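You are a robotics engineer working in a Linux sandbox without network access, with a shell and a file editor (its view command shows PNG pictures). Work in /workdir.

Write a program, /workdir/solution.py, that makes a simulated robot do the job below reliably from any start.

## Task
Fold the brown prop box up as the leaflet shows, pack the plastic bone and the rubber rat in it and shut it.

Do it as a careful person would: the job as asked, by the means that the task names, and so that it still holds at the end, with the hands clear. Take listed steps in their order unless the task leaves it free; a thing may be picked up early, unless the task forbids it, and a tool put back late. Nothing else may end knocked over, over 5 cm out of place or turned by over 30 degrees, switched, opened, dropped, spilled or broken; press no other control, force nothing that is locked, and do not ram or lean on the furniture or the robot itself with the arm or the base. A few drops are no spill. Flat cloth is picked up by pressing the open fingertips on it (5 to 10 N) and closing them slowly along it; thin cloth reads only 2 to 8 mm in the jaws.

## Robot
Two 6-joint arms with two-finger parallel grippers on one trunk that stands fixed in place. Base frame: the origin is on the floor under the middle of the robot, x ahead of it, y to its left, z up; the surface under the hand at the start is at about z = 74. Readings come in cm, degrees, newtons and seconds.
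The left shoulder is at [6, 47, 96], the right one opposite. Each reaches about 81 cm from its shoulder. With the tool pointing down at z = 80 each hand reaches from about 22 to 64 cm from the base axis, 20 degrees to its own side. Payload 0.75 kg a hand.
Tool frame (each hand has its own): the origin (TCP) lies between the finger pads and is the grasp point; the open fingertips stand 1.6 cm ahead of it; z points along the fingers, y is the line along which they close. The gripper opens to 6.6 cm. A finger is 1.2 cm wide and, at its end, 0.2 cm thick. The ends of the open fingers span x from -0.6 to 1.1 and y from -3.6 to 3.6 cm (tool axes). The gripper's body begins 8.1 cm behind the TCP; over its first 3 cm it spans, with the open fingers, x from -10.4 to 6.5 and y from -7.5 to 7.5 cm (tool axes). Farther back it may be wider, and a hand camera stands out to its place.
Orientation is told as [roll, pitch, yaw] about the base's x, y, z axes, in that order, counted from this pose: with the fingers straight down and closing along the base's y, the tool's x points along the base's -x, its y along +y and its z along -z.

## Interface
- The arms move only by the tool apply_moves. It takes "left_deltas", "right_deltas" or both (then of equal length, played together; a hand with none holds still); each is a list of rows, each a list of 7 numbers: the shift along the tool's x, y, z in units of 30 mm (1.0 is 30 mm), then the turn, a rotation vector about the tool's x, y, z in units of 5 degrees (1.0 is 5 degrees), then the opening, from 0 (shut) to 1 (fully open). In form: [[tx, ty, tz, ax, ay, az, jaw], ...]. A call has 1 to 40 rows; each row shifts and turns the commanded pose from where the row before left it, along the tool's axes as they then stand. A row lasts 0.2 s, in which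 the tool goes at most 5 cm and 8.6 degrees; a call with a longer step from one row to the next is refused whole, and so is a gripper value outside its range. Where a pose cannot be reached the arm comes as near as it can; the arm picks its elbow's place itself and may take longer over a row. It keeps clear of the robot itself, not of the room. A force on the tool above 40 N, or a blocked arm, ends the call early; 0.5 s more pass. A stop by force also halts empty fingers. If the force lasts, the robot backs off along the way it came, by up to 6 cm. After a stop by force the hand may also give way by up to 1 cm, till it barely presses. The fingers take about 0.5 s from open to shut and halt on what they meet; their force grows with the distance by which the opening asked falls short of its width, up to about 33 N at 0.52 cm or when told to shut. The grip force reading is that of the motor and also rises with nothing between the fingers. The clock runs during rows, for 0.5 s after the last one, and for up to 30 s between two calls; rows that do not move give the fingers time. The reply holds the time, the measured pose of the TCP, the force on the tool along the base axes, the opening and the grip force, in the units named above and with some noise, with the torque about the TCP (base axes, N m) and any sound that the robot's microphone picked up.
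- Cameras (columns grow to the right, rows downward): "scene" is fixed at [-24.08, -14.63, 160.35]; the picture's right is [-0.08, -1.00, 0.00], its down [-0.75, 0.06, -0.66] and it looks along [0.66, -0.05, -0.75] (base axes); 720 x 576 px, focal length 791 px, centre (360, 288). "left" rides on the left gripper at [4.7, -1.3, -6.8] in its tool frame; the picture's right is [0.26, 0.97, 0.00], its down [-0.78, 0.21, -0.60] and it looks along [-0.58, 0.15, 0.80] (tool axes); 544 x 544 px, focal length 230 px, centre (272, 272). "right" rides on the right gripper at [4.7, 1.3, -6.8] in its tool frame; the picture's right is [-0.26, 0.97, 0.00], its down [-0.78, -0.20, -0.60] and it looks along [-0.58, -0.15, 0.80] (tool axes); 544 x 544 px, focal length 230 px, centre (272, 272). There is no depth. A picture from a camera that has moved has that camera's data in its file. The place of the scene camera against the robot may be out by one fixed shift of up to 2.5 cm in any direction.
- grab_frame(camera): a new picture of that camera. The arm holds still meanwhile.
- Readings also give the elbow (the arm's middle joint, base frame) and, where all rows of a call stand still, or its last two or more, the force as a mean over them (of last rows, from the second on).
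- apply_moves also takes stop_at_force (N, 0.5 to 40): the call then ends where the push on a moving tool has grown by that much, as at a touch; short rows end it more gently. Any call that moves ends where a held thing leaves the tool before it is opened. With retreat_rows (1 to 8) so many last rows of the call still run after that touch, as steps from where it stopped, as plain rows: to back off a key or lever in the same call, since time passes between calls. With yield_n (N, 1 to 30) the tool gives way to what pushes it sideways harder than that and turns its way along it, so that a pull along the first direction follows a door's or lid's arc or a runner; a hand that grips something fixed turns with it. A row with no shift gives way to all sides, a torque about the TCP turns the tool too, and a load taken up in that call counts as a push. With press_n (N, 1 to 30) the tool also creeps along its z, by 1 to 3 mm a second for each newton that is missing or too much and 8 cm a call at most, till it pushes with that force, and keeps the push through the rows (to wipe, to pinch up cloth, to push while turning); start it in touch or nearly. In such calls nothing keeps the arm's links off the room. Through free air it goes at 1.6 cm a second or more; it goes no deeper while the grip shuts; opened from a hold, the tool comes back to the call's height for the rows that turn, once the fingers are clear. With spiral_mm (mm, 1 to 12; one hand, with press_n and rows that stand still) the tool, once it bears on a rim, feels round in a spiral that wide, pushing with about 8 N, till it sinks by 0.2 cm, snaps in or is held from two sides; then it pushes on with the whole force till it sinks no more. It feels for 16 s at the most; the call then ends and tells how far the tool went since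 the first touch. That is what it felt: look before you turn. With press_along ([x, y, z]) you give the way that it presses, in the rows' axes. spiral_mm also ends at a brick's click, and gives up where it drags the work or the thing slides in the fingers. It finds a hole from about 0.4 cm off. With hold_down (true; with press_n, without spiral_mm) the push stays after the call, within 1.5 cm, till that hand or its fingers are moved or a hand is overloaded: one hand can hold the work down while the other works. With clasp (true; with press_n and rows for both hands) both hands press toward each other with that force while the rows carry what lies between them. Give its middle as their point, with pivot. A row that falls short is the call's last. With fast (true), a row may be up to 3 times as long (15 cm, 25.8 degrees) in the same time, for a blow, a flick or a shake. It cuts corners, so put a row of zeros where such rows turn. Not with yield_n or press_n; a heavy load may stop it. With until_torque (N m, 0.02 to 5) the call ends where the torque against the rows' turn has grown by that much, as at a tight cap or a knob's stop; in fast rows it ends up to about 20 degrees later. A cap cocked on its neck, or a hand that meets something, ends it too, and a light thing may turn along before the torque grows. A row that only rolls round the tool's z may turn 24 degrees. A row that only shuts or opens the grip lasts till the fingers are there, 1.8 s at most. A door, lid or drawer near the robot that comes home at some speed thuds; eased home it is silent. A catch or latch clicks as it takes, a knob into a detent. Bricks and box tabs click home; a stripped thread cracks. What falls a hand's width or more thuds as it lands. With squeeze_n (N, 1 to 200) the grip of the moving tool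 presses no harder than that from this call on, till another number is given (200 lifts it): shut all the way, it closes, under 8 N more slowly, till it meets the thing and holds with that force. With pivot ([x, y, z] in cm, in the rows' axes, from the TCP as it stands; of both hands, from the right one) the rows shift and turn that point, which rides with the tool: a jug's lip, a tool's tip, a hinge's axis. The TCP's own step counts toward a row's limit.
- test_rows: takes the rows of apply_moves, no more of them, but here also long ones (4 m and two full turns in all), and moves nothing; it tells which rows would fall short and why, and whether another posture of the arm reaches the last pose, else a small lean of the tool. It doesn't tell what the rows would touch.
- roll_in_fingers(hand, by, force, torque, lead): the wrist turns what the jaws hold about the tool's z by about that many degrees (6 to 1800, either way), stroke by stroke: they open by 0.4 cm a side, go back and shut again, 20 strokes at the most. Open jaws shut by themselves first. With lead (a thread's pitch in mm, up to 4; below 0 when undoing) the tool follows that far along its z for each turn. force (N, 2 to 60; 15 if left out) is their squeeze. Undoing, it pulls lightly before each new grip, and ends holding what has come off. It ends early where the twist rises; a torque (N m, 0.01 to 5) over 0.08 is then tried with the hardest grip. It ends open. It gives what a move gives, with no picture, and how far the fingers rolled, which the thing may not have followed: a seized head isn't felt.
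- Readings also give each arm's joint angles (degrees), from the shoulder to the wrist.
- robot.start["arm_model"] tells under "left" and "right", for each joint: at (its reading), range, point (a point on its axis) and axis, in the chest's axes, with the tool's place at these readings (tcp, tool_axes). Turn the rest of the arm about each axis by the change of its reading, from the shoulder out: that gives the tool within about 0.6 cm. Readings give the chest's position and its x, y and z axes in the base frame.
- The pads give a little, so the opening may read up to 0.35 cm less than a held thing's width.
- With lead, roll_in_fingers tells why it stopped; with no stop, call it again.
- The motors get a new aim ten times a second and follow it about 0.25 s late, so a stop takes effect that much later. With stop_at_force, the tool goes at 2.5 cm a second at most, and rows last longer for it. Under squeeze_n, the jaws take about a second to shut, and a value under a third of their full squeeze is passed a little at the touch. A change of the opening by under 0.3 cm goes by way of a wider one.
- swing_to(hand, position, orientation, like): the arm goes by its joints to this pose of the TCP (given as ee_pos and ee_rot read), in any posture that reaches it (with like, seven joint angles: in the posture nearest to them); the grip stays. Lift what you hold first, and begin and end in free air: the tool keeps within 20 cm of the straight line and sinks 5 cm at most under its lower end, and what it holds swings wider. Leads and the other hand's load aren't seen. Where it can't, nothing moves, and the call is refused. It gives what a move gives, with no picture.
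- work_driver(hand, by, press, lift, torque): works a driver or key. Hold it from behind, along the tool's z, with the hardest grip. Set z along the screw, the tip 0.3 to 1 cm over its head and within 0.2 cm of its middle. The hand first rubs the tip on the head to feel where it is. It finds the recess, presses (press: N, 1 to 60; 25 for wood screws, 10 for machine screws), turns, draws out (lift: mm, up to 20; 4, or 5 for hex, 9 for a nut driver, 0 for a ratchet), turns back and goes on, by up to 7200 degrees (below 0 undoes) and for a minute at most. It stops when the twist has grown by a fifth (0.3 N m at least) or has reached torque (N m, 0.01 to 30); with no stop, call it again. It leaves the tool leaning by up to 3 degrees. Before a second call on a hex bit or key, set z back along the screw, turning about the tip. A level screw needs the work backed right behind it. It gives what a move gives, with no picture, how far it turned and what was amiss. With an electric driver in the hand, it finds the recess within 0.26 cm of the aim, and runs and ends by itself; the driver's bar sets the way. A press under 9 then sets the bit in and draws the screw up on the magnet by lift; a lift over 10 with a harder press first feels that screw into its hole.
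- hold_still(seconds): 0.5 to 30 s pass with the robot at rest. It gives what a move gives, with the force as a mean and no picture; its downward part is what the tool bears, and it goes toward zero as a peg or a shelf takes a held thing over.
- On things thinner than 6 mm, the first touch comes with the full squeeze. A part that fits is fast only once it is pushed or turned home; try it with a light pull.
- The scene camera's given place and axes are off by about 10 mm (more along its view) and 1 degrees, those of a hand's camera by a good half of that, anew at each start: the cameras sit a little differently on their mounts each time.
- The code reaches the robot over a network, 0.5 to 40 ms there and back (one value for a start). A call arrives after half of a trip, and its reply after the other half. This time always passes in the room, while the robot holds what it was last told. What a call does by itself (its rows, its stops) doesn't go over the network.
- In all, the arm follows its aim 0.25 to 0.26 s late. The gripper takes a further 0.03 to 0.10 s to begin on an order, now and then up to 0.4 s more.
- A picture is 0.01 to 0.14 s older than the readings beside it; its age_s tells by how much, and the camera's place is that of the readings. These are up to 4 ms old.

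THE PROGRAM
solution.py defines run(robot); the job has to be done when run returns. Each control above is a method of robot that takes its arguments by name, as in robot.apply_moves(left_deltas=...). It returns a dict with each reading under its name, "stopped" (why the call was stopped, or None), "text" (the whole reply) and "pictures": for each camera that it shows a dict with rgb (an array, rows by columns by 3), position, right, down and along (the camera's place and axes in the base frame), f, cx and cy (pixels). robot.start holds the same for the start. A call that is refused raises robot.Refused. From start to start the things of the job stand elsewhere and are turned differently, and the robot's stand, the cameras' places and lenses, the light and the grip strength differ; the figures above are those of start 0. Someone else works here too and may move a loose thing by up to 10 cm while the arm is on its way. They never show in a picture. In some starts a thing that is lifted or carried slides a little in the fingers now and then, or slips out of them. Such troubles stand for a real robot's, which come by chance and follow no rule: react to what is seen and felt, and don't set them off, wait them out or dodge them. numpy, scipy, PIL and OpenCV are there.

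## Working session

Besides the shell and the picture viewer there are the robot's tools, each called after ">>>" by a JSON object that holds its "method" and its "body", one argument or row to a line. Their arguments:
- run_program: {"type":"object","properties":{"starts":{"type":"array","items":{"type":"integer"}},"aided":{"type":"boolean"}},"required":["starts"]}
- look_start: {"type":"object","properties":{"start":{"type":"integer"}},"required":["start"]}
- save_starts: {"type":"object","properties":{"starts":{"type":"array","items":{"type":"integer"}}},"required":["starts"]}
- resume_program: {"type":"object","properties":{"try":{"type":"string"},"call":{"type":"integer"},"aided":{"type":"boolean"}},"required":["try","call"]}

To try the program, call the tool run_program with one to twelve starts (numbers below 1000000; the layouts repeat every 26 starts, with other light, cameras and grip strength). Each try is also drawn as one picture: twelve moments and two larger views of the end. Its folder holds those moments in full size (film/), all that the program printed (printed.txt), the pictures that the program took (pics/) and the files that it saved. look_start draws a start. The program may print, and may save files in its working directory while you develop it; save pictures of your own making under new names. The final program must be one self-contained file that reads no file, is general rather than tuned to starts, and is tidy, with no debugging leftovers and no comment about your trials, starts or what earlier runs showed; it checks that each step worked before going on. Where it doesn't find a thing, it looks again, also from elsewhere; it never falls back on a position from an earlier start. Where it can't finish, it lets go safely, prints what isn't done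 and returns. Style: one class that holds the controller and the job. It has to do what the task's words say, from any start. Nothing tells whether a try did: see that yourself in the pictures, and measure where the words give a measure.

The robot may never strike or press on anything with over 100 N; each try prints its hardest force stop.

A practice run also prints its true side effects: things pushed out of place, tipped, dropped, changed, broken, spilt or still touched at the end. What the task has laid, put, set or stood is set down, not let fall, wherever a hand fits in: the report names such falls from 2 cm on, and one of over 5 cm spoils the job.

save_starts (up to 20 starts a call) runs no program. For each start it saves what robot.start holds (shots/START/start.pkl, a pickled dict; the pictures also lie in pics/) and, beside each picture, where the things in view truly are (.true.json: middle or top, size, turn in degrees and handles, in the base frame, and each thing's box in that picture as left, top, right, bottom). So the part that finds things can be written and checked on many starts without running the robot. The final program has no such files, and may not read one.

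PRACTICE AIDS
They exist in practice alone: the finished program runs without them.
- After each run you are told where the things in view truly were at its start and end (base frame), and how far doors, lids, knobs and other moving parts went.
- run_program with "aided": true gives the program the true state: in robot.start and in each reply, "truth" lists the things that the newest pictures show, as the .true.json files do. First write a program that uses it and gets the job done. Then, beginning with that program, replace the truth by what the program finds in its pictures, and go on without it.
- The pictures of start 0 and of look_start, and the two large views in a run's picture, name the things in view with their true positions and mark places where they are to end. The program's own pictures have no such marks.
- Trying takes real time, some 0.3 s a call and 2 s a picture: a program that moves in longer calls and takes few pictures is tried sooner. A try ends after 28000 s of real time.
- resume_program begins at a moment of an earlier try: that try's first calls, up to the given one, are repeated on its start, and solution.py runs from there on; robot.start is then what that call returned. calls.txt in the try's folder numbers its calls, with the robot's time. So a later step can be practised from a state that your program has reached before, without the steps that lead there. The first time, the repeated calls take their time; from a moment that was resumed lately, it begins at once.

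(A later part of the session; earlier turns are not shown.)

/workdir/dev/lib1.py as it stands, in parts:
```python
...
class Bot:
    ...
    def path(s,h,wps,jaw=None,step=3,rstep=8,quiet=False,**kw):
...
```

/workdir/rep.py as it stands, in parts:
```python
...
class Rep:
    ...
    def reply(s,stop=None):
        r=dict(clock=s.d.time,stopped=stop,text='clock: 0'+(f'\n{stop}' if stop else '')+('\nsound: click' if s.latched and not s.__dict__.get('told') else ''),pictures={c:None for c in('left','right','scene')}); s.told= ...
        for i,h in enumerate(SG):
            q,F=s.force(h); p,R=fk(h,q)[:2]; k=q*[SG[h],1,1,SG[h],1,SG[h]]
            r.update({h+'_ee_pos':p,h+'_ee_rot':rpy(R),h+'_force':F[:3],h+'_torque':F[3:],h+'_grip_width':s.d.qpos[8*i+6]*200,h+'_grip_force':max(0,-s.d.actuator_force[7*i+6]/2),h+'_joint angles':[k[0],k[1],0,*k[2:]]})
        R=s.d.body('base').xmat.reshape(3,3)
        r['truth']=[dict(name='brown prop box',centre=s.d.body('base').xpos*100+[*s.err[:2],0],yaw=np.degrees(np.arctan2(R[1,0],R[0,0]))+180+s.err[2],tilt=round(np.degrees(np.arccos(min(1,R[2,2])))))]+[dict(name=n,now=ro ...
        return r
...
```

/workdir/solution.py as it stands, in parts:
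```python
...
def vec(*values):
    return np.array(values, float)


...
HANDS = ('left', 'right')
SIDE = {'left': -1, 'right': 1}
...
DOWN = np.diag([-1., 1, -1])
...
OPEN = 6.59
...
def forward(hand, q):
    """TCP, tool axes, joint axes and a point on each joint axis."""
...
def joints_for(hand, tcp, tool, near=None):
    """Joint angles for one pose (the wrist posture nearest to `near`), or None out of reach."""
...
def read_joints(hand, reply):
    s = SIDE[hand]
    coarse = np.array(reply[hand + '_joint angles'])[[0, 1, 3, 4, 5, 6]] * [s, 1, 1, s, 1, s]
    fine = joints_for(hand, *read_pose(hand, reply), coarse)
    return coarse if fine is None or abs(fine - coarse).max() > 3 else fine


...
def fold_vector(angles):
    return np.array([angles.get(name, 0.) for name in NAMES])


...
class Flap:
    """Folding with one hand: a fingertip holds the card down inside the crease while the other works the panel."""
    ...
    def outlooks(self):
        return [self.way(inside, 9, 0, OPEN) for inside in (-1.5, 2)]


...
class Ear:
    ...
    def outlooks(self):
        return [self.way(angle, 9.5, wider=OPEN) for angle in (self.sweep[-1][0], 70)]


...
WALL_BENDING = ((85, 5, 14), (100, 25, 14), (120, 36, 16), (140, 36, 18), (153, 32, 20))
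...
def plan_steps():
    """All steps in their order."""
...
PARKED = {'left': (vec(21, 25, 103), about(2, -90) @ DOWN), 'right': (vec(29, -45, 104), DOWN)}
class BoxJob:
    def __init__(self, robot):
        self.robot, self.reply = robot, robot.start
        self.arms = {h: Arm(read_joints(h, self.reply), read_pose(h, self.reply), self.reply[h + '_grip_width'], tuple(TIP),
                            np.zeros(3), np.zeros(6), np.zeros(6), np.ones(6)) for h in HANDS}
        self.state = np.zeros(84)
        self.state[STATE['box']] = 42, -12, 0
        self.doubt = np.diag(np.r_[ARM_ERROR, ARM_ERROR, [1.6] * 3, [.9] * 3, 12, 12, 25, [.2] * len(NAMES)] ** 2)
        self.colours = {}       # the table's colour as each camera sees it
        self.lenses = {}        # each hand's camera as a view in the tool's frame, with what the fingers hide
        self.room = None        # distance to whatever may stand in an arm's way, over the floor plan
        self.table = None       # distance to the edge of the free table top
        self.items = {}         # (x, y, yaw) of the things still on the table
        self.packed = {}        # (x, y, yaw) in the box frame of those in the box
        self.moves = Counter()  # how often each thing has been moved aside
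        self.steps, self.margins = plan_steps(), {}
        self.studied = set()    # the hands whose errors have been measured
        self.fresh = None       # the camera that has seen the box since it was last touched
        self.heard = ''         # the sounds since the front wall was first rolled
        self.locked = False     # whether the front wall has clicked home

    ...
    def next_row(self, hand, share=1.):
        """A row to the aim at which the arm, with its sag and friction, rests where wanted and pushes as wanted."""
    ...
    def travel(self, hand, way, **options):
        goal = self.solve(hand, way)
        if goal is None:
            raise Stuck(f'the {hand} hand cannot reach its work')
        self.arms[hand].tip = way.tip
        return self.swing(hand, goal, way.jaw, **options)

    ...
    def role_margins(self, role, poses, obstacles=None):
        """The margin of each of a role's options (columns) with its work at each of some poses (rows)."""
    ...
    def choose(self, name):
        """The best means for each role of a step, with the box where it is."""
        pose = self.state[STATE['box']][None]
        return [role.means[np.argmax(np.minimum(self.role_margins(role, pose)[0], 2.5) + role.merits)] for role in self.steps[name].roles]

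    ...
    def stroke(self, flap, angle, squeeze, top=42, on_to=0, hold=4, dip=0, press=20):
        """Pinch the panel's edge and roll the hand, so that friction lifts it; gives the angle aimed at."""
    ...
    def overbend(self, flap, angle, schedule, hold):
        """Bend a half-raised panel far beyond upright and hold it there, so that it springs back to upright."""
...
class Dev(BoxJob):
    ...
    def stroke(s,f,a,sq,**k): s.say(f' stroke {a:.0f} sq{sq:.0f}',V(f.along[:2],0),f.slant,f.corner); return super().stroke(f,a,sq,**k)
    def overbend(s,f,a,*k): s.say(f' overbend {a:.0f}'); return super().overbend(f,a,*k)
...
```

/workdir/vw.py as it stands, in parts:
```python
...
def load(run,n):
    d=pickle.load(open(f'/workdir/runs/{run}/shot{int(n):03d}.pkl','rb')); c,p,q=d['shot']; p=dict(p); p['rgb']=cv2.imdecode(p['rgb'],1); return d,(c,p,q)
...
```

>>> {"method": "run_program", "body": {
  "starts": [15,7,1,12],
  "aided": true
}}

```text
start 15: the program ran to its end; ended at 272 s after 99 calls; force stops 0; side effects: none; picture: runs/057_start15/film.png
truly, at the start (base frame, cm): brown prop box middle [40.5, -20.6, 74.1], turned 171.0 degrees; plastic bone middle [35.2, 7.5, 75.2], turned -18.0 degrees; brown prop box inside top [40.4, -20.7, 74.3], turned 171.0 degrees; rubber rat middle [54.8, 8.9, 75.3], turned -136.0 degrees; brown prop box right side middle [30.0, -18.8, 74.1], turned to 0.0 degrees (shut 90.0, open 0.0); brown prop box right front ear middle [31.8, -7.7, 74.1], turned to -0.0 degrees (shut 90.0, open 0.0); brown prop box front wall middle [42.3, -9.6, 74.1], turned to -0.0 degrees (shut 90.0, open 0.0); brown prop box wall top middle [42.7, -6.8, 74.1], turned to -0.0 degrees (shut 90.0, open 0.0); brown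 prop box right back ear middle [28.2, -29.8, 74.1], turned to 0.0 degrees (shut 90.0, open 0.0); brown prop box inner wall middle [43.2, -4.1, 74.1], turned to 0.0 degrees (shut 90.0, open 0.0); brown prop box back wall middle [38.6, -31.5, 74.1], turned to -0.0 degrees (shut 90.0, open 0.0); brown prop box left side middle [50.9, -22.3, 74.1], turned to 0.0 degrees (shut 90.0, open 0.0); brown prop box left front ear middle [52.8, -11.2, 74.1], turned to -0.0 degrees (shut 90.0, open 0.0); brown prop box left back ear middle [49.1, -33.2, 74.1], turned to 0.0 degrees (shut 90.0, open 0.0); brown prop box right lid wing middle [27.4, -40.8, 74.1], turned to 0.0 degrees (shut 90.0, open 0.0); brown prop box lid middle [36.9, -42.0, 74.1], turned to 0.0 degrees (shut 90.0, open 0.0)
truly, at the end (base frame, cm): brown prop box middle [39.1, -25.5, 74.1], turned -164.0 degrees; plastic bone middle [35.2, 7.5, 75.2], turned -18.0 degrees; brown prop box inside top [39.2, -25.7, 74.3], turned -164.0 degrees; rubber rat middle [54.8, 8.9, 75.3], turned -136.0 degrees; brown prop box right back ear middle [32.0, -39.1, 74.2], turned to 0.5 degrees (shut 90.0, open 0.0); brown prop box right lid wing middle [35.9, -49.4, 74.2], turned to 0.1 degrees (shut 90.0, open 0.0); brown prop box back wall middle [42.2, -36.2, 74.2], turned to 0.0 degrees (shut 90.0, open 0.0); brown prop box lid middle [45.1, -46.4, 74.2], turned to -0.1 degrees (shut 90.0, open 0.0); brown prop box right side middle [28.9, -28.4, 74.2], turned to 0.3 degrees (shut 90.0, open 0.0); brown prop box lid flap middle [47.8, -56.2, 74.2], turned to 0.0 degrees (shut 90.0, open 0.0); brown prop box left back ear middle [51.0, -33.7, 76.4], turned to 0.1 degrees (shut 90.0, open 0.0); brown prop box left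 lid wing middle [54.4, -44.1, 74.2], turned to 0.1 degrees (shut 90.0, open 0.0); brown prop box left side middle [48.0, -23.0, 76.4], turned to 64.8 degrees (shut 90.0, open 0.0); brown prop box right front ear middle [25.9, -17.6, 74.2], turned to 0.2 degrees (shut 90.0, open 0.0); brown prop box front wall middle [36.1, -14.8, 74.2], turned to 0.1 degrees (shut 90.0, open 0.0); brown prop box wall top middle [35.3, -12.1, 74.2], turned to -0.0 degrees (shut 90.0, open 0.0)
truly, parts that move: brown prop box right side turns from 90 (shut) to 0 (open) degrees: 0 at the start, 0 to 0.3 on the way, 0.3 at the end; brown prop box right front ear turns from 90 (shut) to 0 (open) degrees: -0 at the start, -0 to 0.2 on the way, 0.2 at the end; brown prop box front wall turns from 90 (shut) to 0 (open) degrees: -0 at the start, -0 to 0.3 on the way, 0.1 at the end; brown prop box wall top turns from 90 (shut) to 0 (open) degrees: -0 at the start, -0 to -0 on the way, -0 at the end; brown prop box right back ear turns from 90 (shut) to 0 (open) degrees: 0 at the start, 0 to 0.5 on the way, 0.5 at the end; brown prop box inner wall turns from 90 (shut) to 0 (open) degrees: 0 at the start, 0 to 0 on the way, -0 at the end; brown prop box back wall turns from 90 (shut) to 0 (open) degrees: -0 at the start, -0 to 0.5 on the way, 0 at the end; brown prop box left side turns from 90 (shut) to 0 (open) degrees: 0 at the start, 0 to 112.7 on the way, 64.8 at the end
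Not done: raising the left side; raising the right side; turning the left front ear in; turning the right front ear in; turning the left back ear in; turning the right back ear in; creasing the top of the front wall; locking the front wall; raising the left lid wing; raising the right lid wing; creasing the lid flap; raising the back wall; packing the rubber rat; packing the plastic bone; shutting the lid

start 7: the program ran to its end; ended at 245 s after 82 calls; force stops 0; side effects: none; picture: runs/057_start7/film.png
truly, at the start (base frame, cm): brown prop box middle [49.1, -19.3, 74.1], turned 168.0 degrees; plastic bone middle [43.5, 10.1, 75.2], turned 59.0 degrees; brown prop box inside top [49.1, -19.5, 74.3], turned 168.0 degrees; rubber rat middle [57.7, 8.7, 75.3], turned 136.0 degrees; brown prop box right back ear middle [36.5, -28.0, 74.1], turned to 0.0 degrees (shut 90.0, open 0.0); brown prop box back wall middle [46.8, -30.2, 74.1], turned to -0.0 degrees (shut 90.0, open 0.0); brown prop box right lid wing middle [35.2, -38.9, 74.1], turned to 0.0 degrees (shut 90.0, open 0.0); brown prop box right side middle [38.7, -17.1, 74.1], turned to 0.0 degrees (shut 90.0, open 0.0); brown prop box lid middle [44.6, -40.6, 74.1], turned to 0.0 degrees (shut 90.0, open 0.0); brown prop box right front ear middle [41.0, -6.1, 74.1], turned to -0.0 degrees (shut 90.0, open 0.0); brown prop box left back ear middle [57.2, -32.3, 74.1], turned to 0.0 degrees (shut 90.0, open 0.0); brown prop box left lid wing middle [54.0, -42.9, 74.1], turned to 0.0 degrees (shut 90.0, open 0.0); brown prop box lid flap middle [42.6, -50.5, 74.1], turned to 0.0 degrees (shut 90.0, open 0.0); brown prop box left side middle [59.5, -21.5, 74.1], turned to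 0.0 degrees (shut 90.0, open 0.0); brown prop box inner wall middle [52.5, -3.0, 74.1], turned to 0.0 degrees (shut 90.0, open 0.0); brown prop box front wall middle [51.4, -8.4, 74.1], turned to -0.0 degrees (shut 90.0, open 0.0)
truly, at the end (base frame, cm): brown prop box middle [45.2, -19.5, 74.2], turned 167.0 degrees; plastic bone middle [43.5, 10.1, 75.2], turned 59.0 degrees; brown prop box inside top [45.2, -19.7, 74.3], turned 167.0 degrees; rubber rat middle [57.7, 8.7, 75.3], turned 136.0 degrees; brown prop box right lid wing middle [30.9, -38.9, 74.1], turned to -0.0 degrees (shut 90.0, open 0.0); brown prop box lid flap middle [38.1, -50.6, 74.1], turned to -0.0 degrees (shut 90.0, open 0.0); brown prop box lid middle [40.3, -40.7, 74.1], turned to 0.0 degrees (shut 90.0, open 0.0); brown prop box right back ear middle [32.4, -28.0, 74.2], turned to 0.2 degrees (shut 90.0, open 0.0); brown prop box back wall middle [42.7, -30.4, 74.1], turned to -0.0 degrees (shut 90.0, open 0.0); brown prop box left lid wing middle [49.6, -43.2, 74.2], turned to 0.1 degrees (shut 90.0, open 0.0); brown prop box left back ear middle [53.0, -32.7, 74.7], turned to 0.0 degrees (shut 90.0, open 0.0); brown prop box right side middle [34.8, -17.2, 74.2], turned to 0.2 degrees (shut 90.0, open 0.0)
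truly, parts that move: brown prop box right back ear turns from 90 (shut) to 0 (open) degrees: 0 at the start, 0 to 0.2 on the way, 0.2 at the end; brown prop box back wall turns from 90 (shut) to 0 (open) degrees: -0 at the start, -0 to 0.1 on the way, -0 at the end; brown prop box right lid wing turns from 90 (shut) to 0 (open) degrees: 0 at the start, 0 to 0 on the way, -0 at the end; brown prop box right side turns from 90 (shut) to 0 (open) degrees: 0 at the start, 0 to 0.2 on the way, 0.2 at the end; brown prop box lid turns from 90 (shut) to 0 (open) degrees: 0 at the start, -0.1 to 0 on the way, 0 at the end; brown prop box right front ear turns from 90 (shut) to 0 (open) degrees: -0 at the start, -0 to 0.2 on the way, 0.2 at the end; brown prop box left back ear turns from 90 (shut) to 0 (open) degrees: 0 at the start, 0 to 0.1 on the way, 0 at the end; brown prop box left lid wing turns from 90 (shut) to 0 (open) degrees: 0 at the start, 0 to 0.1 on the way, 0.1 at the end
Not done: raising the left side; raising the right side; turning the left front ear in; turning the right front ear in; turning the left back ear in; turning the right back ear in; creasing the top of the front wall; locking the front wall; raising the left lid wing; raising the right lid wing; creasing the lid flap; raising the back wall; packing the rubber rat; packing the plastic bone; shutting the lid

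start 1: the program ran to its end; ended at 1527 s after 517 calls; force stops 2, the hardest at 40 N; side effects: none; picture: runs/057_start1/film.png
truly, at the start (base frame, cm): brown prop box middle [38.3, -3.8, 74.1], turned 178.0 degrees; plastic bone middle [53.4, 24.5, 75.2], turned -149.0 degrees; brown prop box inside top [38.3, -4.0, 74.3], turned 178.0 degrees; rubber rat middle [65.6, 14.7, 75.3], turned 86.0 degrees; brown prop box right side middle [27.7, -3.5, 74.1], turned to 0.0 degrees (shut 90.0, open 0.0); brown prop box right back ear middle [27.4, -14.6, 74.1], turned to 0.0 degrees (shut 90.0, open 0.0); brown prop box back wall middle [38.0, -14.9, 74.1], turned to -0.0 degrees (shut 90.0, open 0.0); brown prop box right front ear middle [28.0, 7.7, 74.1], turned to -0.0 degrees (shut 90.0, open 0.0); brown prop box front wall middle [38.6, 7.3, 74.1], turned to -0.0 degrees (shut 90.0, open 0.0); brown prop box right lid wing middle [28.1, -25.6, 74.1], turned to 0.0 degrees (shut 90.0, open 0.0); brown prop box wall top middle [38.6, 10.1, 74.1], turned to -0.0 degrees (shut 90.0, open 0.0); brown prop box lid middle [37.7, -25.5, 74.1], turned to 0.0 degrees (shut 90.0, open 0.0); brown prop box left side middle [48.9, -4.1, 74.1], turned to 0.0 degrees (shut 90.0, open 0.0); brown prop box left back ear middle [48.6, -15.1, 74.1], turned to 0.0 degrees (shut 90.0, open 0.0); brown prop box inner wall middle [38.7, 12.9, 74.1], turned to 0.0 degrees (shut 90.0, open 0.0); brown prop box left front ear middle [49.2, 7.2, 74.1], turned to -0.0 degrees (shut 90.0, open 0.0)
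truly, at the end (base frame, cm): brown prop box middle [38.7, -5.5, 74.2], turned -173.0 degrees; plastic bone middle [53.4, 24.5, 75.2], turned -149.0 degrees; rubber rat middle [65.6, 14.7, 75.3], turned 86.0 degrees; brown prop box lid flap middle [42.4, -35.9, 76.0], turned to 66.9 degrees (shut 90.0, open 0.0); brown prop box right lid wing middle [34.1, -28.3, 76.0], turned to 100.5 degrees (shut 90.0, open 0.0); brown prop box wall top middle [37.7, 2.8, 79.0], turned to 93.3 degrees (shut 90.0, open 0.0); brown prop box lid middle [41.3, -27.1, 74.1], turned to 0.1 degrees (shut 90.0, open 0.0); brown prop box front wall middle [37.6, 3.1, 76.6], turned to 89.4 degrees (shut 90.0, open 0.0); brown prop box inner wall middle [37.7, 2.4, 76.6], turned to 85.8 degrees (shut 90.0, open 0.0); brown prop box left lid wing middle [48.9, -26.5, 76.0], turned to 92.9 degrees (shut 90.0, open 0.0); brown prop box right back ear middle [34.3, -14.6, 76.6], turned to 85.6 degrees (shut 90.0, open 0.0); brown prop box right side middle [30.6, -6.5, 76.6], turned to 89.6 degrees (shut 90.0, open 0.0); brown prop box back wall middle [40.0, -16.5, 74.2], turned to -0.2 degrees (shut 90.0, open 0.0); brown prop box left back ear middle [45.1, -13.4, 76.6], turned to 83.6 degrees (shut 90.0, open 0.0)
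truly, parts that move: brown prop box right side turns from 90 (shut) to 0 (open) degrees: 0 at the start, 0 to 143.5 on the way, 89.6 at the end; brown prop box right back ear turns from 90 (shut) to 0 (open) degrees: 0 at the start, -16.6 to 146.7 on the way, 85.6 at the end; brown prop box back wall turns from 90 (shut) to 0 (open) degrees: -0 at the start, -0.4 to 0.4 on the way, -0.2 at the end; brown prop box right front ear turns from 90 (shut) to 0 (open) degrees: -0 at the start, -16.3 to 146.4 on the way, 89.6 at the end; brown prop box front wall turns from 90 (shut) to 0 (open) degrees: -0 at the start, -1.1 to 90.8 on the way, 89.4 at the end; brown prop box right lid wing turns from 90 (shut) to 0 (open) degrees: 0 at the start, 0 to 169.2 on the way, 100.5 at the end; brown prop box wall top turns from 90 (shut) to 0 (open) degrees: -0 at the start, -0.1 to 96.9 on the way, 93.3 at the end; brown prop box lid turns from 90 (shut) to 0 (open) degrees: 0 at the start, -0.4 to 8.7 on the way, 0.1 at the end
Not done: raising the back wall; packing the rubber rat; packing the plastic bone; shutting the lid

start 12: the program ran to its end; ended at 689 s after 263 calls; force stops 14, the hardest at 42 N; side effects: none; picture: runs/057_start12/film.png
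truly, at the start (base frame, cm): brown prop box middle [46.2, 4.3, 74.1], turned 144.0 degrees; plastic bone middle [33.8, 26.1, 75.2], turned -17.0 degrees; brown prop box inside top [46.1, 4.2, 74.3], turned 144.0 degrees; rubber rat middle [53.6, 26.6, 75.3], turned 10.0 degrees; brown prop box right back ear middle [31.1, 1.7, 74.1], turned to 0.0 degrees (shut 90.0, open 0.0); brown prop box back wall middle [39.6, -4.6, 74.1], turned to -0.0 degrees (shut 90.0, open 0.0); brown prop box right side middle [37.6, 10.6, 74.1], turned to 0.0 degrees (shut 90.0, open 0.0); brown prop box right lid wing middle [25.3, -7.7, 74.1], turned to 0.0 degrees (shut 90.0, open 0.0); brown prop box lid middle [33.3, -13.1, 74.1], turned to 0.0 degrees (shut 90.0, open 0.0); brown prop box left back ear middle [48.1, -10.9, 74.1], turned to 0.0 degrees (shut 90.0, open 0.0); brown prop box right front ear middle [44.3, 19.7, 74.1], turned to -0.0 degrees (shut 90.0, open 0.0); brown prop box left lid wing middle [40.8, -19.1, 74.1], turned to 0.0 degrees (shut 90.0, open 0.0); brown prop box left side middle [54.7, -2.0, 74.1], turned to 0.0 degrees (shut 90.0, open 0.0); brown prop box lid flap middle [27.2, -21.3, 74.1], turned to 0.0 degrees (shut 90.0, open 0.0); brown prop box front wall middle [52.8, 13.3, 74.1], turned to -0.0 degrees (shut 90.0, open 0.0); brown prop box wall top middle [54.4, 15.5, 74.1], turned to -0.0 degrees (shut 90.0, open 0.0)
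truly, at the end (base frame, cm): brown prop box middle [39.2, -23.0, 74.1], turned 160.0 degrees; plastic bone middle [33.8, 26.1, 75.2], turned -17.0 degrees; brown prop box inside top [39.1, -23.1, 74.3], turned 160.0 degrees; rubber rat middle [27.5, 17.5, 75.3], turned 88.0 degrees; brown prop box lid middle [31.9, -43.4, 74.1], turned to -0.0 degrees (shut 90.0, open 0.0); brown prop box right lid wing middle [22.7, -40.5, 74.2], turned to 0.3 degrees (shut 90.0, open 0.0); brown prop box lid flap middle [28.5, -53.0, 74.2], turned to 0.3 degrees (shut 90.0, open 0.0); brown prop box left lid wing middle [40.8, -47.0, 74.2], turned to 1.2 degrees (shut 90.0, open 0.0); brown prop box back wall middle [35.4, -33.4, 74.1], turned to -0.0 degrees (shut 90.0, open 0.0); brown prop box right back ear middle [25.5, -29.8, 74.2], turned to 0.2 degrees (shut 90.0, open 0.0); brown prop box left back ear middle [45.4, -36.9, 74.6], turned to 0.5 degrees (shut 90.0, open 0.0); brown prop box right side middle [29.2, -19.4, 74.2], turned to 0.4 degrees (shut 90.0, open 0.0); brown prop box left side middle [49.1, -26.5, 74.6], turned to 10.6 degrees (shut 90.0, open 0.0)
truly, parts that move: brown prop box right back ear turns from 90 (shut) to 0 (open) degrees: 0 at the start, 0 to 0.3 on the way, 0.2 at the end; brown prop box back wall turns from 90 (shut) to 0 (open) degrees: -0 at the start, -0.3 to 0.2 on the way, -0 at the end; brown prop box right side turns from 90 (shut) to 0 (open) degrees: 0 at the start, 0 to 0.6 on the way, 0.4 at the end; brown prop box right lid wing turns from 90 (shut) to 0 (open) degrees: 0 at the start, 0 to 0.4 on the way, 0.3 at the end; brown prop box lid turns from 90 (shut) to 0 (open) degrees: 0 at the start, -0.2 to 0.2 on the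 way, -0 at the end; brown prop box left back ear turns from 90 (shut) to 0 (open) degrees: 0 at the start, 0 to 0.8 on the way, 0.5 at the end; brown prop box right front ear turns from 90 (shut) to 0 (open) degrees: -0 at the start, -0 to 0.3 on the way, 0.2 at the end; brown prop box left lid wing turns from 90 (shut) to 0 (open) degrees: 0 at the start, 0 to 1.4 on the way, 1.2 at the end
Not done: raising the left side; raising the right side; turning the left front ear in; turning the right front ear in; turning the left back ear in; turning the right back ear in; creasing the top of the front wall; locking the front wall; raising the left lid wing; raising the right lid wing; creasing the lid flap; raising the back wall; packing the rubber rat; packing the plastic bone; shutting the lid
```

```bash
cd /workdir; tail -n +15 runs/057_start15/log.txt | tail -22; echo; tail -22 runs/057_start7/log.txt; echo; grep -v "look r ok" runs/057_start12/log.txt | cut -c1-110 | head -60
```

```text
#57   look r ok 148:0.97 (38,-20,-12)e(0.8,0.1,-0.4) ls=33~2/34
#57  stroke 33 sq10 (0,-1) 10 -1
#62   ! stopped in row 9 (right): the held thing left the tool (7.4,-0.1,1.1)
#63   ! stopped in row 3 (right): the held thing left the tool (7.2,-0.1,0.9)
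#68   look r ok 114:0.91 (36,-19,-13)e(0.9,0.1,-0.4) ls=65~1/65
#68  drag (36,-19,-13) -> (40,-24,6)
#70   look r ok 116:1.00 (36,-19,-13)e(0.8,0.1,-0.3) 
#77   look r ok 124:1.00 (40,-25,16)e(0.6,0.2,-0.2) 
#79   look r ok 162:0.99 (40,-25,16)e(0.7,0.3,0.0) 
#79  overbend 65
#81 == SETBACK raising the left side the right hand cannot reach its work
#85   look r ok 153:0.93 (40,-25,16)e(0.8,0.1,0.1) 
#85 == 2 raising the left side t=229 real=288
#87   look r ok 160:0.98 (40,-25,16)e(0.8,0.1,0.1) 
#87  overbend 65
#89 == SETBACK raising the left side the right hand cannot reach its work
#93   look r ok 153:0.92 (40,-25,16)e(0.8,0.1,0.2) 
#93 == 2 raising the left side t=252 real=310
#95   look r ok 148:0.97 (40,-25,16)e(0.8,0.1,0.1) 
#95  overbend 66
#97 == SETBACK raising the left side the right hand cannot reach its work
#99 == END t=272 real=332 False []

#31 == 2 raising the left side t=64 real=80
#33   look r ok 126:1.00 (49,-19,-12)e(-0.1,0.0,-0.3) 
#33  stroke -0 sq10 (0,1) 16 1
#41   look r ok 91:0.99 (49,-19,-12)e(-0.1,0.1,-0.2) ls=4~3/2
#41  stroke 4 sq11 (0,1) 16 1
#49   look r ok 83:0.99 (47,-19,-13)e(0.0,0.0,0.2) ls=7~4/3
#49  stroke 7 sq12 (0,1) 16 1
#57   look r ok 87:0.99 (47,-19,-14)e(0.0,0.0,0.0) ls=11~3/10
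#59   look r ok 213:1.00 (47,-19,-14)e(0.0,0.0,-0.1) 
#59  stroke 11 sq13 (0,1) 10 -1
#62 == SETBACK raising the left side the right hand cannot reach its work
#66   look r ok 153:0.92 (46,-19,-14)e(-0.1,0.0,-0.9) 
#66 == 2 raising the left side t=183 real=230
#68   look r ok 228:1.00 (46,-19,-14)e(0.0,0.0,-0.9) 
#68  stroke 9 sq10 (0,1) 10 -1
#71 == SETBACK raising the left side the right hand cannot reach its work
#75   look r ok 157:0.92 (46,-20,-13)e(-0.1,0.0,-0.5) 
#75 == 2 raising the left side t=216 real=267
#77   look r ok 211:0.99 (46,-20,-13)e(0.0,0.0,-0.4) 
#77  stroke 10 sq10 (0,1) 10 -1
#80 == SETBACK raising the left side the right hand cannot reach its work
#82 == END t=245 real=299 False []

#0 == 0 finding the things t=0 real=0
#7   look s ok 119:1.00 (47,4,-36)e(0.9,0.0,0.5) 
#17 == 1 measuring the right hand t=30 real=36
#31 == 2 raising the left side t=62 real=79
#31  carry rubber rat 2.2 left (28,18,270) (0.0,0.4,-0.9)
#34   look l ok 169:0.97 (46,5,-36)e(-0.2,0.3,-0.2) 
#36   look l ok 182:0.99 (46,5,-36)e(-0.1,0.3,-0.3) 
#38   look l ok 134:0.98 (46,4,-36)e(-0.1,0.2,-0.4) 
#40   look l ok 197:0.98 (46,4,-36)e(-0.1,0.2,-0.4) 
#42   look l ok 82:1.00 (46,4,-36)e(0.0,0.1,-0.5) 
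#44   look l ok 70:1.00 (46,4,-36)e(0.0,0.1,-0.5) 
#46   look l ok 182:0.97 (46,4,-36)e(0.0,0.1,-0.4) 
#46  carry rubber rat 2.2 left (28,18,90) (0.0,0.4,-0.9)
#48   look l BAD 28:1.00 (46,4,-36)e(0.0,0.1,-0.4) 
#48   sight rubber rat True (54.0,26.0,12.0) (0.4,-0.6,2.0)
#48  carry rubber rat 2.3 left (28,18,90) (0.2,0.5,-0.8)
#57   look l BAD 0:0.00 0:0.00 (46,4,-36)e(0.0,0.1,-0.4) 
#57   sight rubber rat False  
#57  drag (46,4,-36) -> (40,-24,0)
#69  stroke -0 sq10 (0,1) 10 1
#75   ! right OUT: row 1 (row 1: the arm can't take that pose from this posture; short by 0.0 cm and 3.0 degre
#77  stroke 3 sq11 (0,-1) 10 -1
#79   ! stopped in row 2 (right): F at 40 N  (10.0,-0.8,0.1)
#86  stroke 19 sq11 (0,-1) 10 -1
#92   ! right OUT: row 1 (row 1: the arm can't take that pose from this posture; short by 0.0 cm and 4.0 degre
#94  stroke 34 sq11 (0,-1) 10 -1
#95   ! stopped in row 11 (right): F at 40 N  (8.9,-0.7,0.2)
#95 == SETBACK raising the left side the right hand met something on its way
#99 == 2 raising the left side t=244 real=315
#99  stroke 31 sq10 (0,-1) 10 -1
#104   ! right OUT: row 1 (row 1: the arm can't take that pose from this posture; short by 0.0 cm and 4.0 degr
#106   ! stopped in row 4 (right): F at 42 N  (8.4,-0.2,2.3)
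#109  stroke 26 sq11 (0,-1) 10 -1
#117  drag (37,-22,-23) -> (40,-24,0)
#128  stroke 29 sq11 (0,-1) 10 -1
#133   ! right OUT: row 1 (row 1: the arm can't take that pose from this posture; short by 0.0 cm and 3.0 degr
#135   ! stopped in row 5 (right): F at 40 N  (8.7,-0.2,2.2)
#138  stroke 20 sq12 (0,-1) 10 -1
#144   ! right OUT: row 1 (row 1: the arm can't take that pose from this posture; short by 0.0 cm and 3.0 degr
#146  drag (37,-23,-20) -> (40,-24,0)
#151   ! stopped in row 9 (right): F at 40 N  (0.0,0.0,0.3)
#158  stroke 26 sq12 (0,-1) 10 -1
#164   ! right OUT: row 1 (row 1: the arm can't take that pose from this posture; short by 0.0 cm and 3.0 degr
#166  stroke 39 sq12 (0,-1) 10 -1
#167   ! stopped in row 11 (right): F at 40 N  (8.9,-0.9,0.2)
#167 == SETBACK raising the left side the right hand met something on its way
#171 == 2 raising the left side t=434 real=572
#171  stroke 35 sq10 (0,-1) 10 -1
#176   ! right OUT: row 1 (row 1: the arm can't take that pose from this posture; short by 0.0 cm and 3.0 degr
#178   ! stopped in row 4 (right): F at 42 N  (8.1,-0.1,2.2)
#181  drag (35,-24,-15) -> (40,-24,0)
#192  stroke 17 sq11 (0,-1) 10 -1
#198   ! right OUT: row 1 (row 1: the arm can't take that pose from this posture; short by 0.0 cm and 3.0 degr
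#200  stroke 29 sq11 (0,-1) 10 -1
#202   ! stopped in row 3 (right): F at 40 N  (9.4,-0.5,0.2)
#206   ! right OUT: row 1 (row 1: the arm can't take that pose from this posture; short by 0.0 cm and 3.0 degr
#208   ! stopped in row 6 (right): F at 40 N  (7.8,-0.3,1.1)
#211  stroke 39 sq11 (0,-1) 10 -1
#216   ! right OUT: row 1 (row 1: the arm can't take that pose from this posture; short by 0.0 cm and 3.0 degr
#218   ! stopped in row 7 (right): F at 40 N  (7.4,0.0,1.1)
```

```bash
cd /workdir; cat > lg.py <<'EOF'
# compact log: only looks with scanned folds, bad looks or large errors
import sys,re
run=sys.argv[1]; a=int(sys.argv[2]) if len(sys.argv)>2 else 0; b=int(sys.argv[3]) if len(sys.argv)>3 else 9999; out=''
for l in open(f'/workdir/runs/{run}/log.txt'):
    m=re.match(r'#(\d+) (.*)',l)
    if not m: out+='\n'+l.rstrip(); continue
    n,t=int(m[1]),m[2].strip()
    if not a<=n<=b: continue
    if t.startswith('look'):
        f=re.findall(r'\w+=-?\d+~\d+(?:/-?\d+)?',t); f=[x for x in f if not re.match(r'\w+=-?\d~[012]/-?\d$',x)]
        sh=re.findall(r':(\d\.\d+)',t)
        if 'BAD' in t: out+=f' [#{n} BAD {t[5]} {sh[-1] if sh else ""}]'
        elif f: out+=' '+','.join(re.sub(r'~[012]\b','',x) for x in f)
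        continue
    if t.startswith('=='): out+=f'\n#{n} '+t[3:]+':'
    else: out+=' |'+re.sub(r'stroke (\S+) .*',r'S\1',t).replace('overbend ','O').replace('stopped in ','')
print(out)
EOF
python3 lg.py 057_start1
```

```text
#0 0 finding the things t=0 real=0:
#17 1 measuring the right hand t=29 real=38:
#31 2 raising the left side t=62 real=82: |drag (37,-3,-1) -> (38,-22,12) |S-0 ls=15/16 |S15 ls=28/30 |S28 ls=34/34 |S34 ls=69/68 |O69 ls=84/83
#85 3 raising the right side t=242 real=329: |drag (31,-19,2) -> (40,-24,0) |S-0 rs=28/26 |S28 rs=71/70 |O71 rs=84/85,rfe=-2~4/-4
#121 4 turning the left front ear in t=354 real=474: lfe=31/34 lfe=77/78
#137 5 turning the right front ear in t=405 real=547: rfe=38/38 |! row 1 (right): the held thing left the tool (-6.1,4.4,0.6) rfe=85/85
#156 6 turning the left back ear in t=458 real=624: |drag (41,-27,3) -> (38,-24,6) lbe=34/38 lbe=83/85
#183 7 turning the right back ear in t=534 real=726: rbe=37/38 |! row 30 (right): the held thing left the tool (-5.7,-4.3,0.6) rbe=81/87
#202 8 creasing the top of the front wall t=590 real=802: |S0 wt=-1~3/1 |S0 |S0 |S0 wt=3~3/2 |S3 wt=5~3/3 |S5 wt=8~3/3 |drag (41,-26,15) -> (36,-8,6) |! row 3 (left): F at 40 N  (-2.8,18.9,1.1) |! row 4 (left): F at 40 N  (-2.5,18.4,1.1) wt=57/49,iw=1/12
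#296 9 locking the front wall t=843 real=1139: wt=57/48,iw=1/12 fw=20/20,wt=57~3/49,iw=1/12 |! row 6 (left): the held thing left the tool (-0.4,7.0,2.2) |! row 7 (left): the held thing left the tool (-0.2,7.1,1.1) |! row 10 (left): the held thing left the tool (-0.3,7.1,0.3) |! row 3 (left): the held thing left the tool (-0.3,7.3,0.3) |! heard: click, click (-0.1,8.3,0.8) wt=82/94,iw=97/85
#354 10 raising the left lid wing t=970 real=1355: |S0
#359 SETBACK raising the left lid wing the right hand cannot reach its work: ls=90/90,rs=90/90,lfe=90/90,rfe=90/90,lbe=82/84,rbe=84/86,fw=91/89,wt=92/94,iw=88/85
#363 10 raising the left lid wing t=997 real=1394: ls=90/90,rs=90/90,lfe=89/90,rfe=90/90,lbe=82/84,rbe=84/86,fw=91/89,wt=92/94,iw=88/85 |S0 ls=90/90,rs=90/90,lfe=89~3/90,rfe=90~3/90,lbe=81/84,rbe=84/86,fw=92/89,wt=91/94,iw=87/85,llw=12~5/15 |S12 ls=90/90,rs=90/90,lfe=89~3/90,rfe=89~3/90,lbe=81/84,rbe=84/86,fw=92/89,wt=91~3/94,iw=87/85,llw=34~4/33 |S34 llw=49/47 |S49 ls=90/90,rs=90/90,lfe=89~3/90,rfe=89~3/90,lbe=81/84,rbe=84~3/86,fw=92/89,wt=91~3/94,iw=87~3/86,llw=67/66 |O67 |! row 29 (right): the held thing left the tool (4.7,-23.2,1.0) ls=90/90,rs=89~3/90,lfe=88~3/90,rfe=89~3/90,lbe=81/84,rbe=84~3/86,fw=92/89,wt=91~3/94,iw=87~3/86,llw=83/82 |O83 ls=90/90,rs=89~3/90,lfe=88~4/90,rfe=89~4/90,lbe=81/84,rbe=84~3/86,fw=92/89,wt=92~4/94,iw=87~3/86,llw=100/99
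#416 11 raising the right lid wing t=1202 real=1686: |drag (34,-7,-9) -> (38,-10,6) |S-0 rlw=33~3/34 |S33 rfe=88~4/90,rlw=72/74 |O72 rfe=88~4/90,rlw=97/101
#452 12 creasing the lid flap t=1316 real=1845: rfe=88~4/90 |S0 rfe=88~4/90,rbe=83/86,lf=23~4/24 |S23 rfe=88~5/90,lf=66/69
#471 13 raising the back wall t=1379 real=1916: rfe=87~4/90,fw=94/89 rfe=87~5/90,fw=96/89,wt=91~4/93,iw=86~4/86
#481 SETBACK raising the back wall the right hand cannot reach its work: lfe=83~3/90,rfe=83~3/90,wt=91~4/93,iw=87~4/86
#487 13 raising the back wall t=1430 real=1961: lfe=83~3/90,rfe=82~3/90 lfe=82~3/90,rfe=82~3/90,wt=91~4/93
#497 SETBACK raising the back wall the right hand cannot reach its work: lfe=81/90,rfe=81~3/90,wt=91~4/93
#503 13 raising the back wall t=1483 real=2017: lfe=81/90,rfe=80/90,wt=91~4/93 lfe=81~3/90,rfe=81~3/90,wt=91~4/93
#513 SETBACK raising the back wall the right hand cannot reach its work:
#517 END t=1527 real=2067 False []:
```

```bash
cd /workdir; grep -h -A2 " drag" runs/057_start1/log.txt runs/057_start12/log.txt | cut -c1-70 | grep -v "^--" | awk '/drag/{printf "\n%s",$0; next}{l=$0; sub(/.*ok/,"",l); printf "  %s",l}' | cut -c1-150; echo; sed -n '74,77p' runs/057_start12/calls.txt | cut -c1-420; python3 - <<'EOF'
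import pickle
d=pickle.load(open('/workdir/shots/12/start.pkl','rb'))
print([(j['range']) for j in d['arm_model']['right']['joints']] if 'joints' in d['arm_model']['right'] else d['arm_model']['right'])
import sys; sys.path.insert(0,'/workdir')
from vw import *
for run,n in(('057_start12',77),('057_start12',86),('057_start15',79),('057_start7',59),('057_start1',354)):
    try: d,shot=load(run,n); print(run,n,shot[2].round(),d['state'][66:69])
    except Exception as e: print(e)
EOF
```

```text
#31  drag (37,-3,-1) -> (38,-22,12)   165:1.00 (37,-3,-1)e(-1.1,0.6,1.0)    166:0.97 (37,-19,6)e(-1.4,0.8,0.6) 
#85  drag (31,-19,2) -> (40,-24,0)   164:0.98 (31,-19,2)e(-1.1,0.8,1.5)    146:0.99 (40,-24,0)e(-1.1,1.0,1.1) 
#156  drag (41,-27,3) -> (38,-24,6)   98:0.92 (41,-27,3)e(-1.1,0.5,0.7)    99:0.83 (38,-24,2)e(-1.1,0.6,1.2) 
#252  drag (41,-26,15) -> (36,-8,6)   203:0.96 (41,-26,15)e(-0.8,0.7,0.8) wt=8~2/3 iw=-0~1/   196:0.98 (36,-8,8)e(-1.0,0.7,0.9) wt=9~2/3 iw=-0~1/9
#416  drag (34,-7,-9) -> (38,-10,6)   158:0.97 (34,-7,-9)e(-0.3,0.0,0.0)    136:0.99 (38,-10,5)e(-0.3,0.1,-0.8) 
#57  drag (46,4,-36) -> (40,-24,0)   100:0.90 (46,4,-37)e(0.0,0.1,-0.8)    91:0.93 (44,-19,-14)e(-1.4,0.7,0.0) 
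#117  drag (37,-22,-23) -> (40,-24,0)   95:0.90 (37,-22,-23)e(-0.1,0.0,0.0)    83:0.98 (40,-24,-16)e(-0.4,-0.1,-0.1) 
#146  drag (37,-23,-20) -> (40,-24,0)   75:0.94 (37,-23,-20)e(-0.1,0.1,0.1)   #151   ! stopped in row 9 (right): F at 40 N  (0.0,0.0,0.3)
#181  drag (35,-24,-15) -> (40,-24,0)   95:0.92 (35,-24,-15)e(-0.1,0.1,-0.4) ls=18~2/16   76:0.94 (40,-24,-12)e(-0.3,-0.1,0.4) 

74 173.4 s hold_still
75 175.2 s apply_moves
76 179.5 s apply_moves
77 179.5 s grab_frame
{'at': [57.5, 45.85, 0.0, 32.45, 0.02, 102.61, 57.36], 'range': [[-175.0, 175.0], [-104.0, 70.0], [0.0, 0.0], [2.0, 178.0], [-175.0, 175.0], [-105.0, 126.0], [-175.0, 175.0]], 'point': [[6.0, -47.0, -4.81], [6.0, -47.0, 0.0], [6.0, -47.0, 0.0], [19.8, -25.35, 16.62], [30.32, -8.83, 20.68], [35.58, -0.57, 22.71], [35.49, -0.71, 12.24]], 'axis': [[0.0, 0.0, 1.0], [-0.8434, 0.5373, 0.0], [0.0, 0.0, 0.0], [-0.8434, 0.5373, 0.0], [0.5262, 0.8258, 0.2029], [-0.8434, 0.5373, 0.0004], [-0.0088, -0.0131, -0.9999]], 'slides': [False, False, False, False, False, False, False], 'tcp': [35.41, -0.84, 2.74], 'tool_axes': [[-1.0, -0.0016, 0.0081], [-0.0017, 0.9999, -0.0131], [-0.0081, -0.0131, -0.9999]]}
057_start12 77 [ 29.  29.  97.  11.  47. -53.] [ 44.95 -20.06 -13.85]
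057_start12 86 [ 28.  34.  82.  -7.  70. -41.] [ 43.5  -23.92 -17.33]
057_start15 79 [ 32.  24.  86. -10.  75. 110.] [ 39.71 -25.29  15.85]
057_start7 59 [ 24.  41.  57.   7.  75. 125.] [ 46.59 -19.41 -14.01]
057_start1 354 [ 56.  31.  80.   4.  50. 135.] [37.27 -8.71  6.89]
```

```bash
cd /workdir; cat > dry.py <<'EOF'
import sys,pickle,types,numpy as np; sys.path.insert(0,'/workdir')
from solution import *
import solution as S
STEPS=plan_steps()
class Rob:
    class Refused(Exception): pass
    start=pickle.load(open('/workdir/shots/15/start.pkl','rb'))
class Dry(BoxJob):
    def __init__(s,pose,folds={},k=7):
        S.plan_steps=lambda:STEPS
        super().__init__(Rob()); s.reply=dict(s.reply); s.state[66:69]=pose; s.state[69:]=fold_vector(folds); s.rec=[]; s.Q=[]
        s.table,s.room,_,_=pickle.load(open(f'/workdir/v/map{k}.pkl','rb')); s.studied={'left','right'}
        for h in HANDS: s.put(h,joints_for(h,*PARKED[h]))
    def put(s,h,q):
        s.arms[h].q=q; t,R=forward(h,q)[:2]; s.reply[h+'_ee_pos']=t; s.reply[h+'_ee_rot']=Rotation.from_matrix(R@DOWN).as_euler('xyz',degrees=True)
        g=SIDE[h]; x=q*[g,1,1,g,1,g]; s.reply[h+'_joint angles']=[x[0],x[1],0,*x[2:]]
    def play(s,hand,steps,**k):
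        for q,push,jaw in steps:
            a=s.arms[hand]; a.q,a.push,a.jaw=q,push,jaw; s.next_row(hand); s.Q.append((hand,q,joints_for(hand,*a.sent,q),push))
        s.put(hand,steps[-1][0]); s.reply[hand+'_grip_width']=max(jaw,1.5); return True
    def wait(s,t): pass
    def locate(s,hand,outlooks): s.travel(hand,replace(outlooks[0],jaw=OPEN)); s.Q=[x for x in s.Q if x[3].any()]
    def arrange(s,name,outlooks):
        m=s.choose(name); s.locate(s.steps[name].roles[0].hand,outlooks(*m)); return m
    def move(s,hand,*ways,**k): s.rec+=[(hand,w) for w in ways]; return super().move(hand,*ways,**k)
EOF
cat > t1.py <<'EOF'
from dry import *
for pose,ang,ob in(((43.5,-23.9,-17.3),19,0),((45,-20,-14),0,0),((39.7,-25.3,15.9),65,1),((46.6,-19.4,-14),11,0)):
    s=Dry(pose); f,=s.arrange('left side',Flap.outlooks); print(pose,f.along,f.slant,f.corner,s.role_margins(STEPS['left side'].roles[0],vec(*pose)[None]))
    try: s.overbend(f,ang,WALL_BENDING,1) if ob else s.stroke(f,ang,10,on_to=125)
    except Stuck as e: print(e)
    Q=np.array([x[1] for x in s.Q]); print(Q.min(0).round(),Q.max(0).round(),abs(np.diff(Q,axis=0)).max(0).round(),Q[-1].round())
EOF
python3 t1.py
```

```text
(43.5, -23.9, -17.3) [-0. -1. -0.] 10 -1 [[ 1.76 -0.29 -0.44 -0.6  -0.54  2.5  -0.43  1.01]]
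[ 26.  40.  65. -65.  45. -45.] [ 40.  51. 100.  -7.  78.  21.] [1. 2. 5. 7. 6. 8.] [ 26.  45.  66.  -8.  76. -45.]
(45, -20, -14) [0. 1. 0.] 10 1 [[ 2.7   1.9   0.54  0.37 -0.56 -0.88 -2.06 -2.38]]
[ 24.  39.  63. -87.  21. -58.] [ 37.  52. 103.  11.  67.  36.] [ 1.  2.  5. 16.  7. 16.] [ 24.  44.  66.   9.  63. -55.]
(39.7, -25.3, 15.9) [-0. -1. -0.] 10 1 [[-2.06 -1.9   0.24  0.31  3.25  3.36  2.39  3.83]]
the right hand cannot reach its work
[ 33.  35.  80. -12.  56. 111.] [ 33.  42.  86. -10.  67. 114.] [0. 2. 3. 0. 3. 1.] [ 33.  42.  86. -12.  56. 114.]
(46.6, -19.4, -14) [0. 1. 0.] 10 -1 [[ 1.15  1.45  1.06  0.89 -2.26 -2.58 -3.74 -4.07]]
the right hand cannot reach its work
[ 23.  47.  57.   9.  60. 123.] [ 24.  55.  62.  11.  69. 125.] [0. 2. 2. 1. 2. 0.] [ 24.  54.  62.  11.  60. 123.]
```

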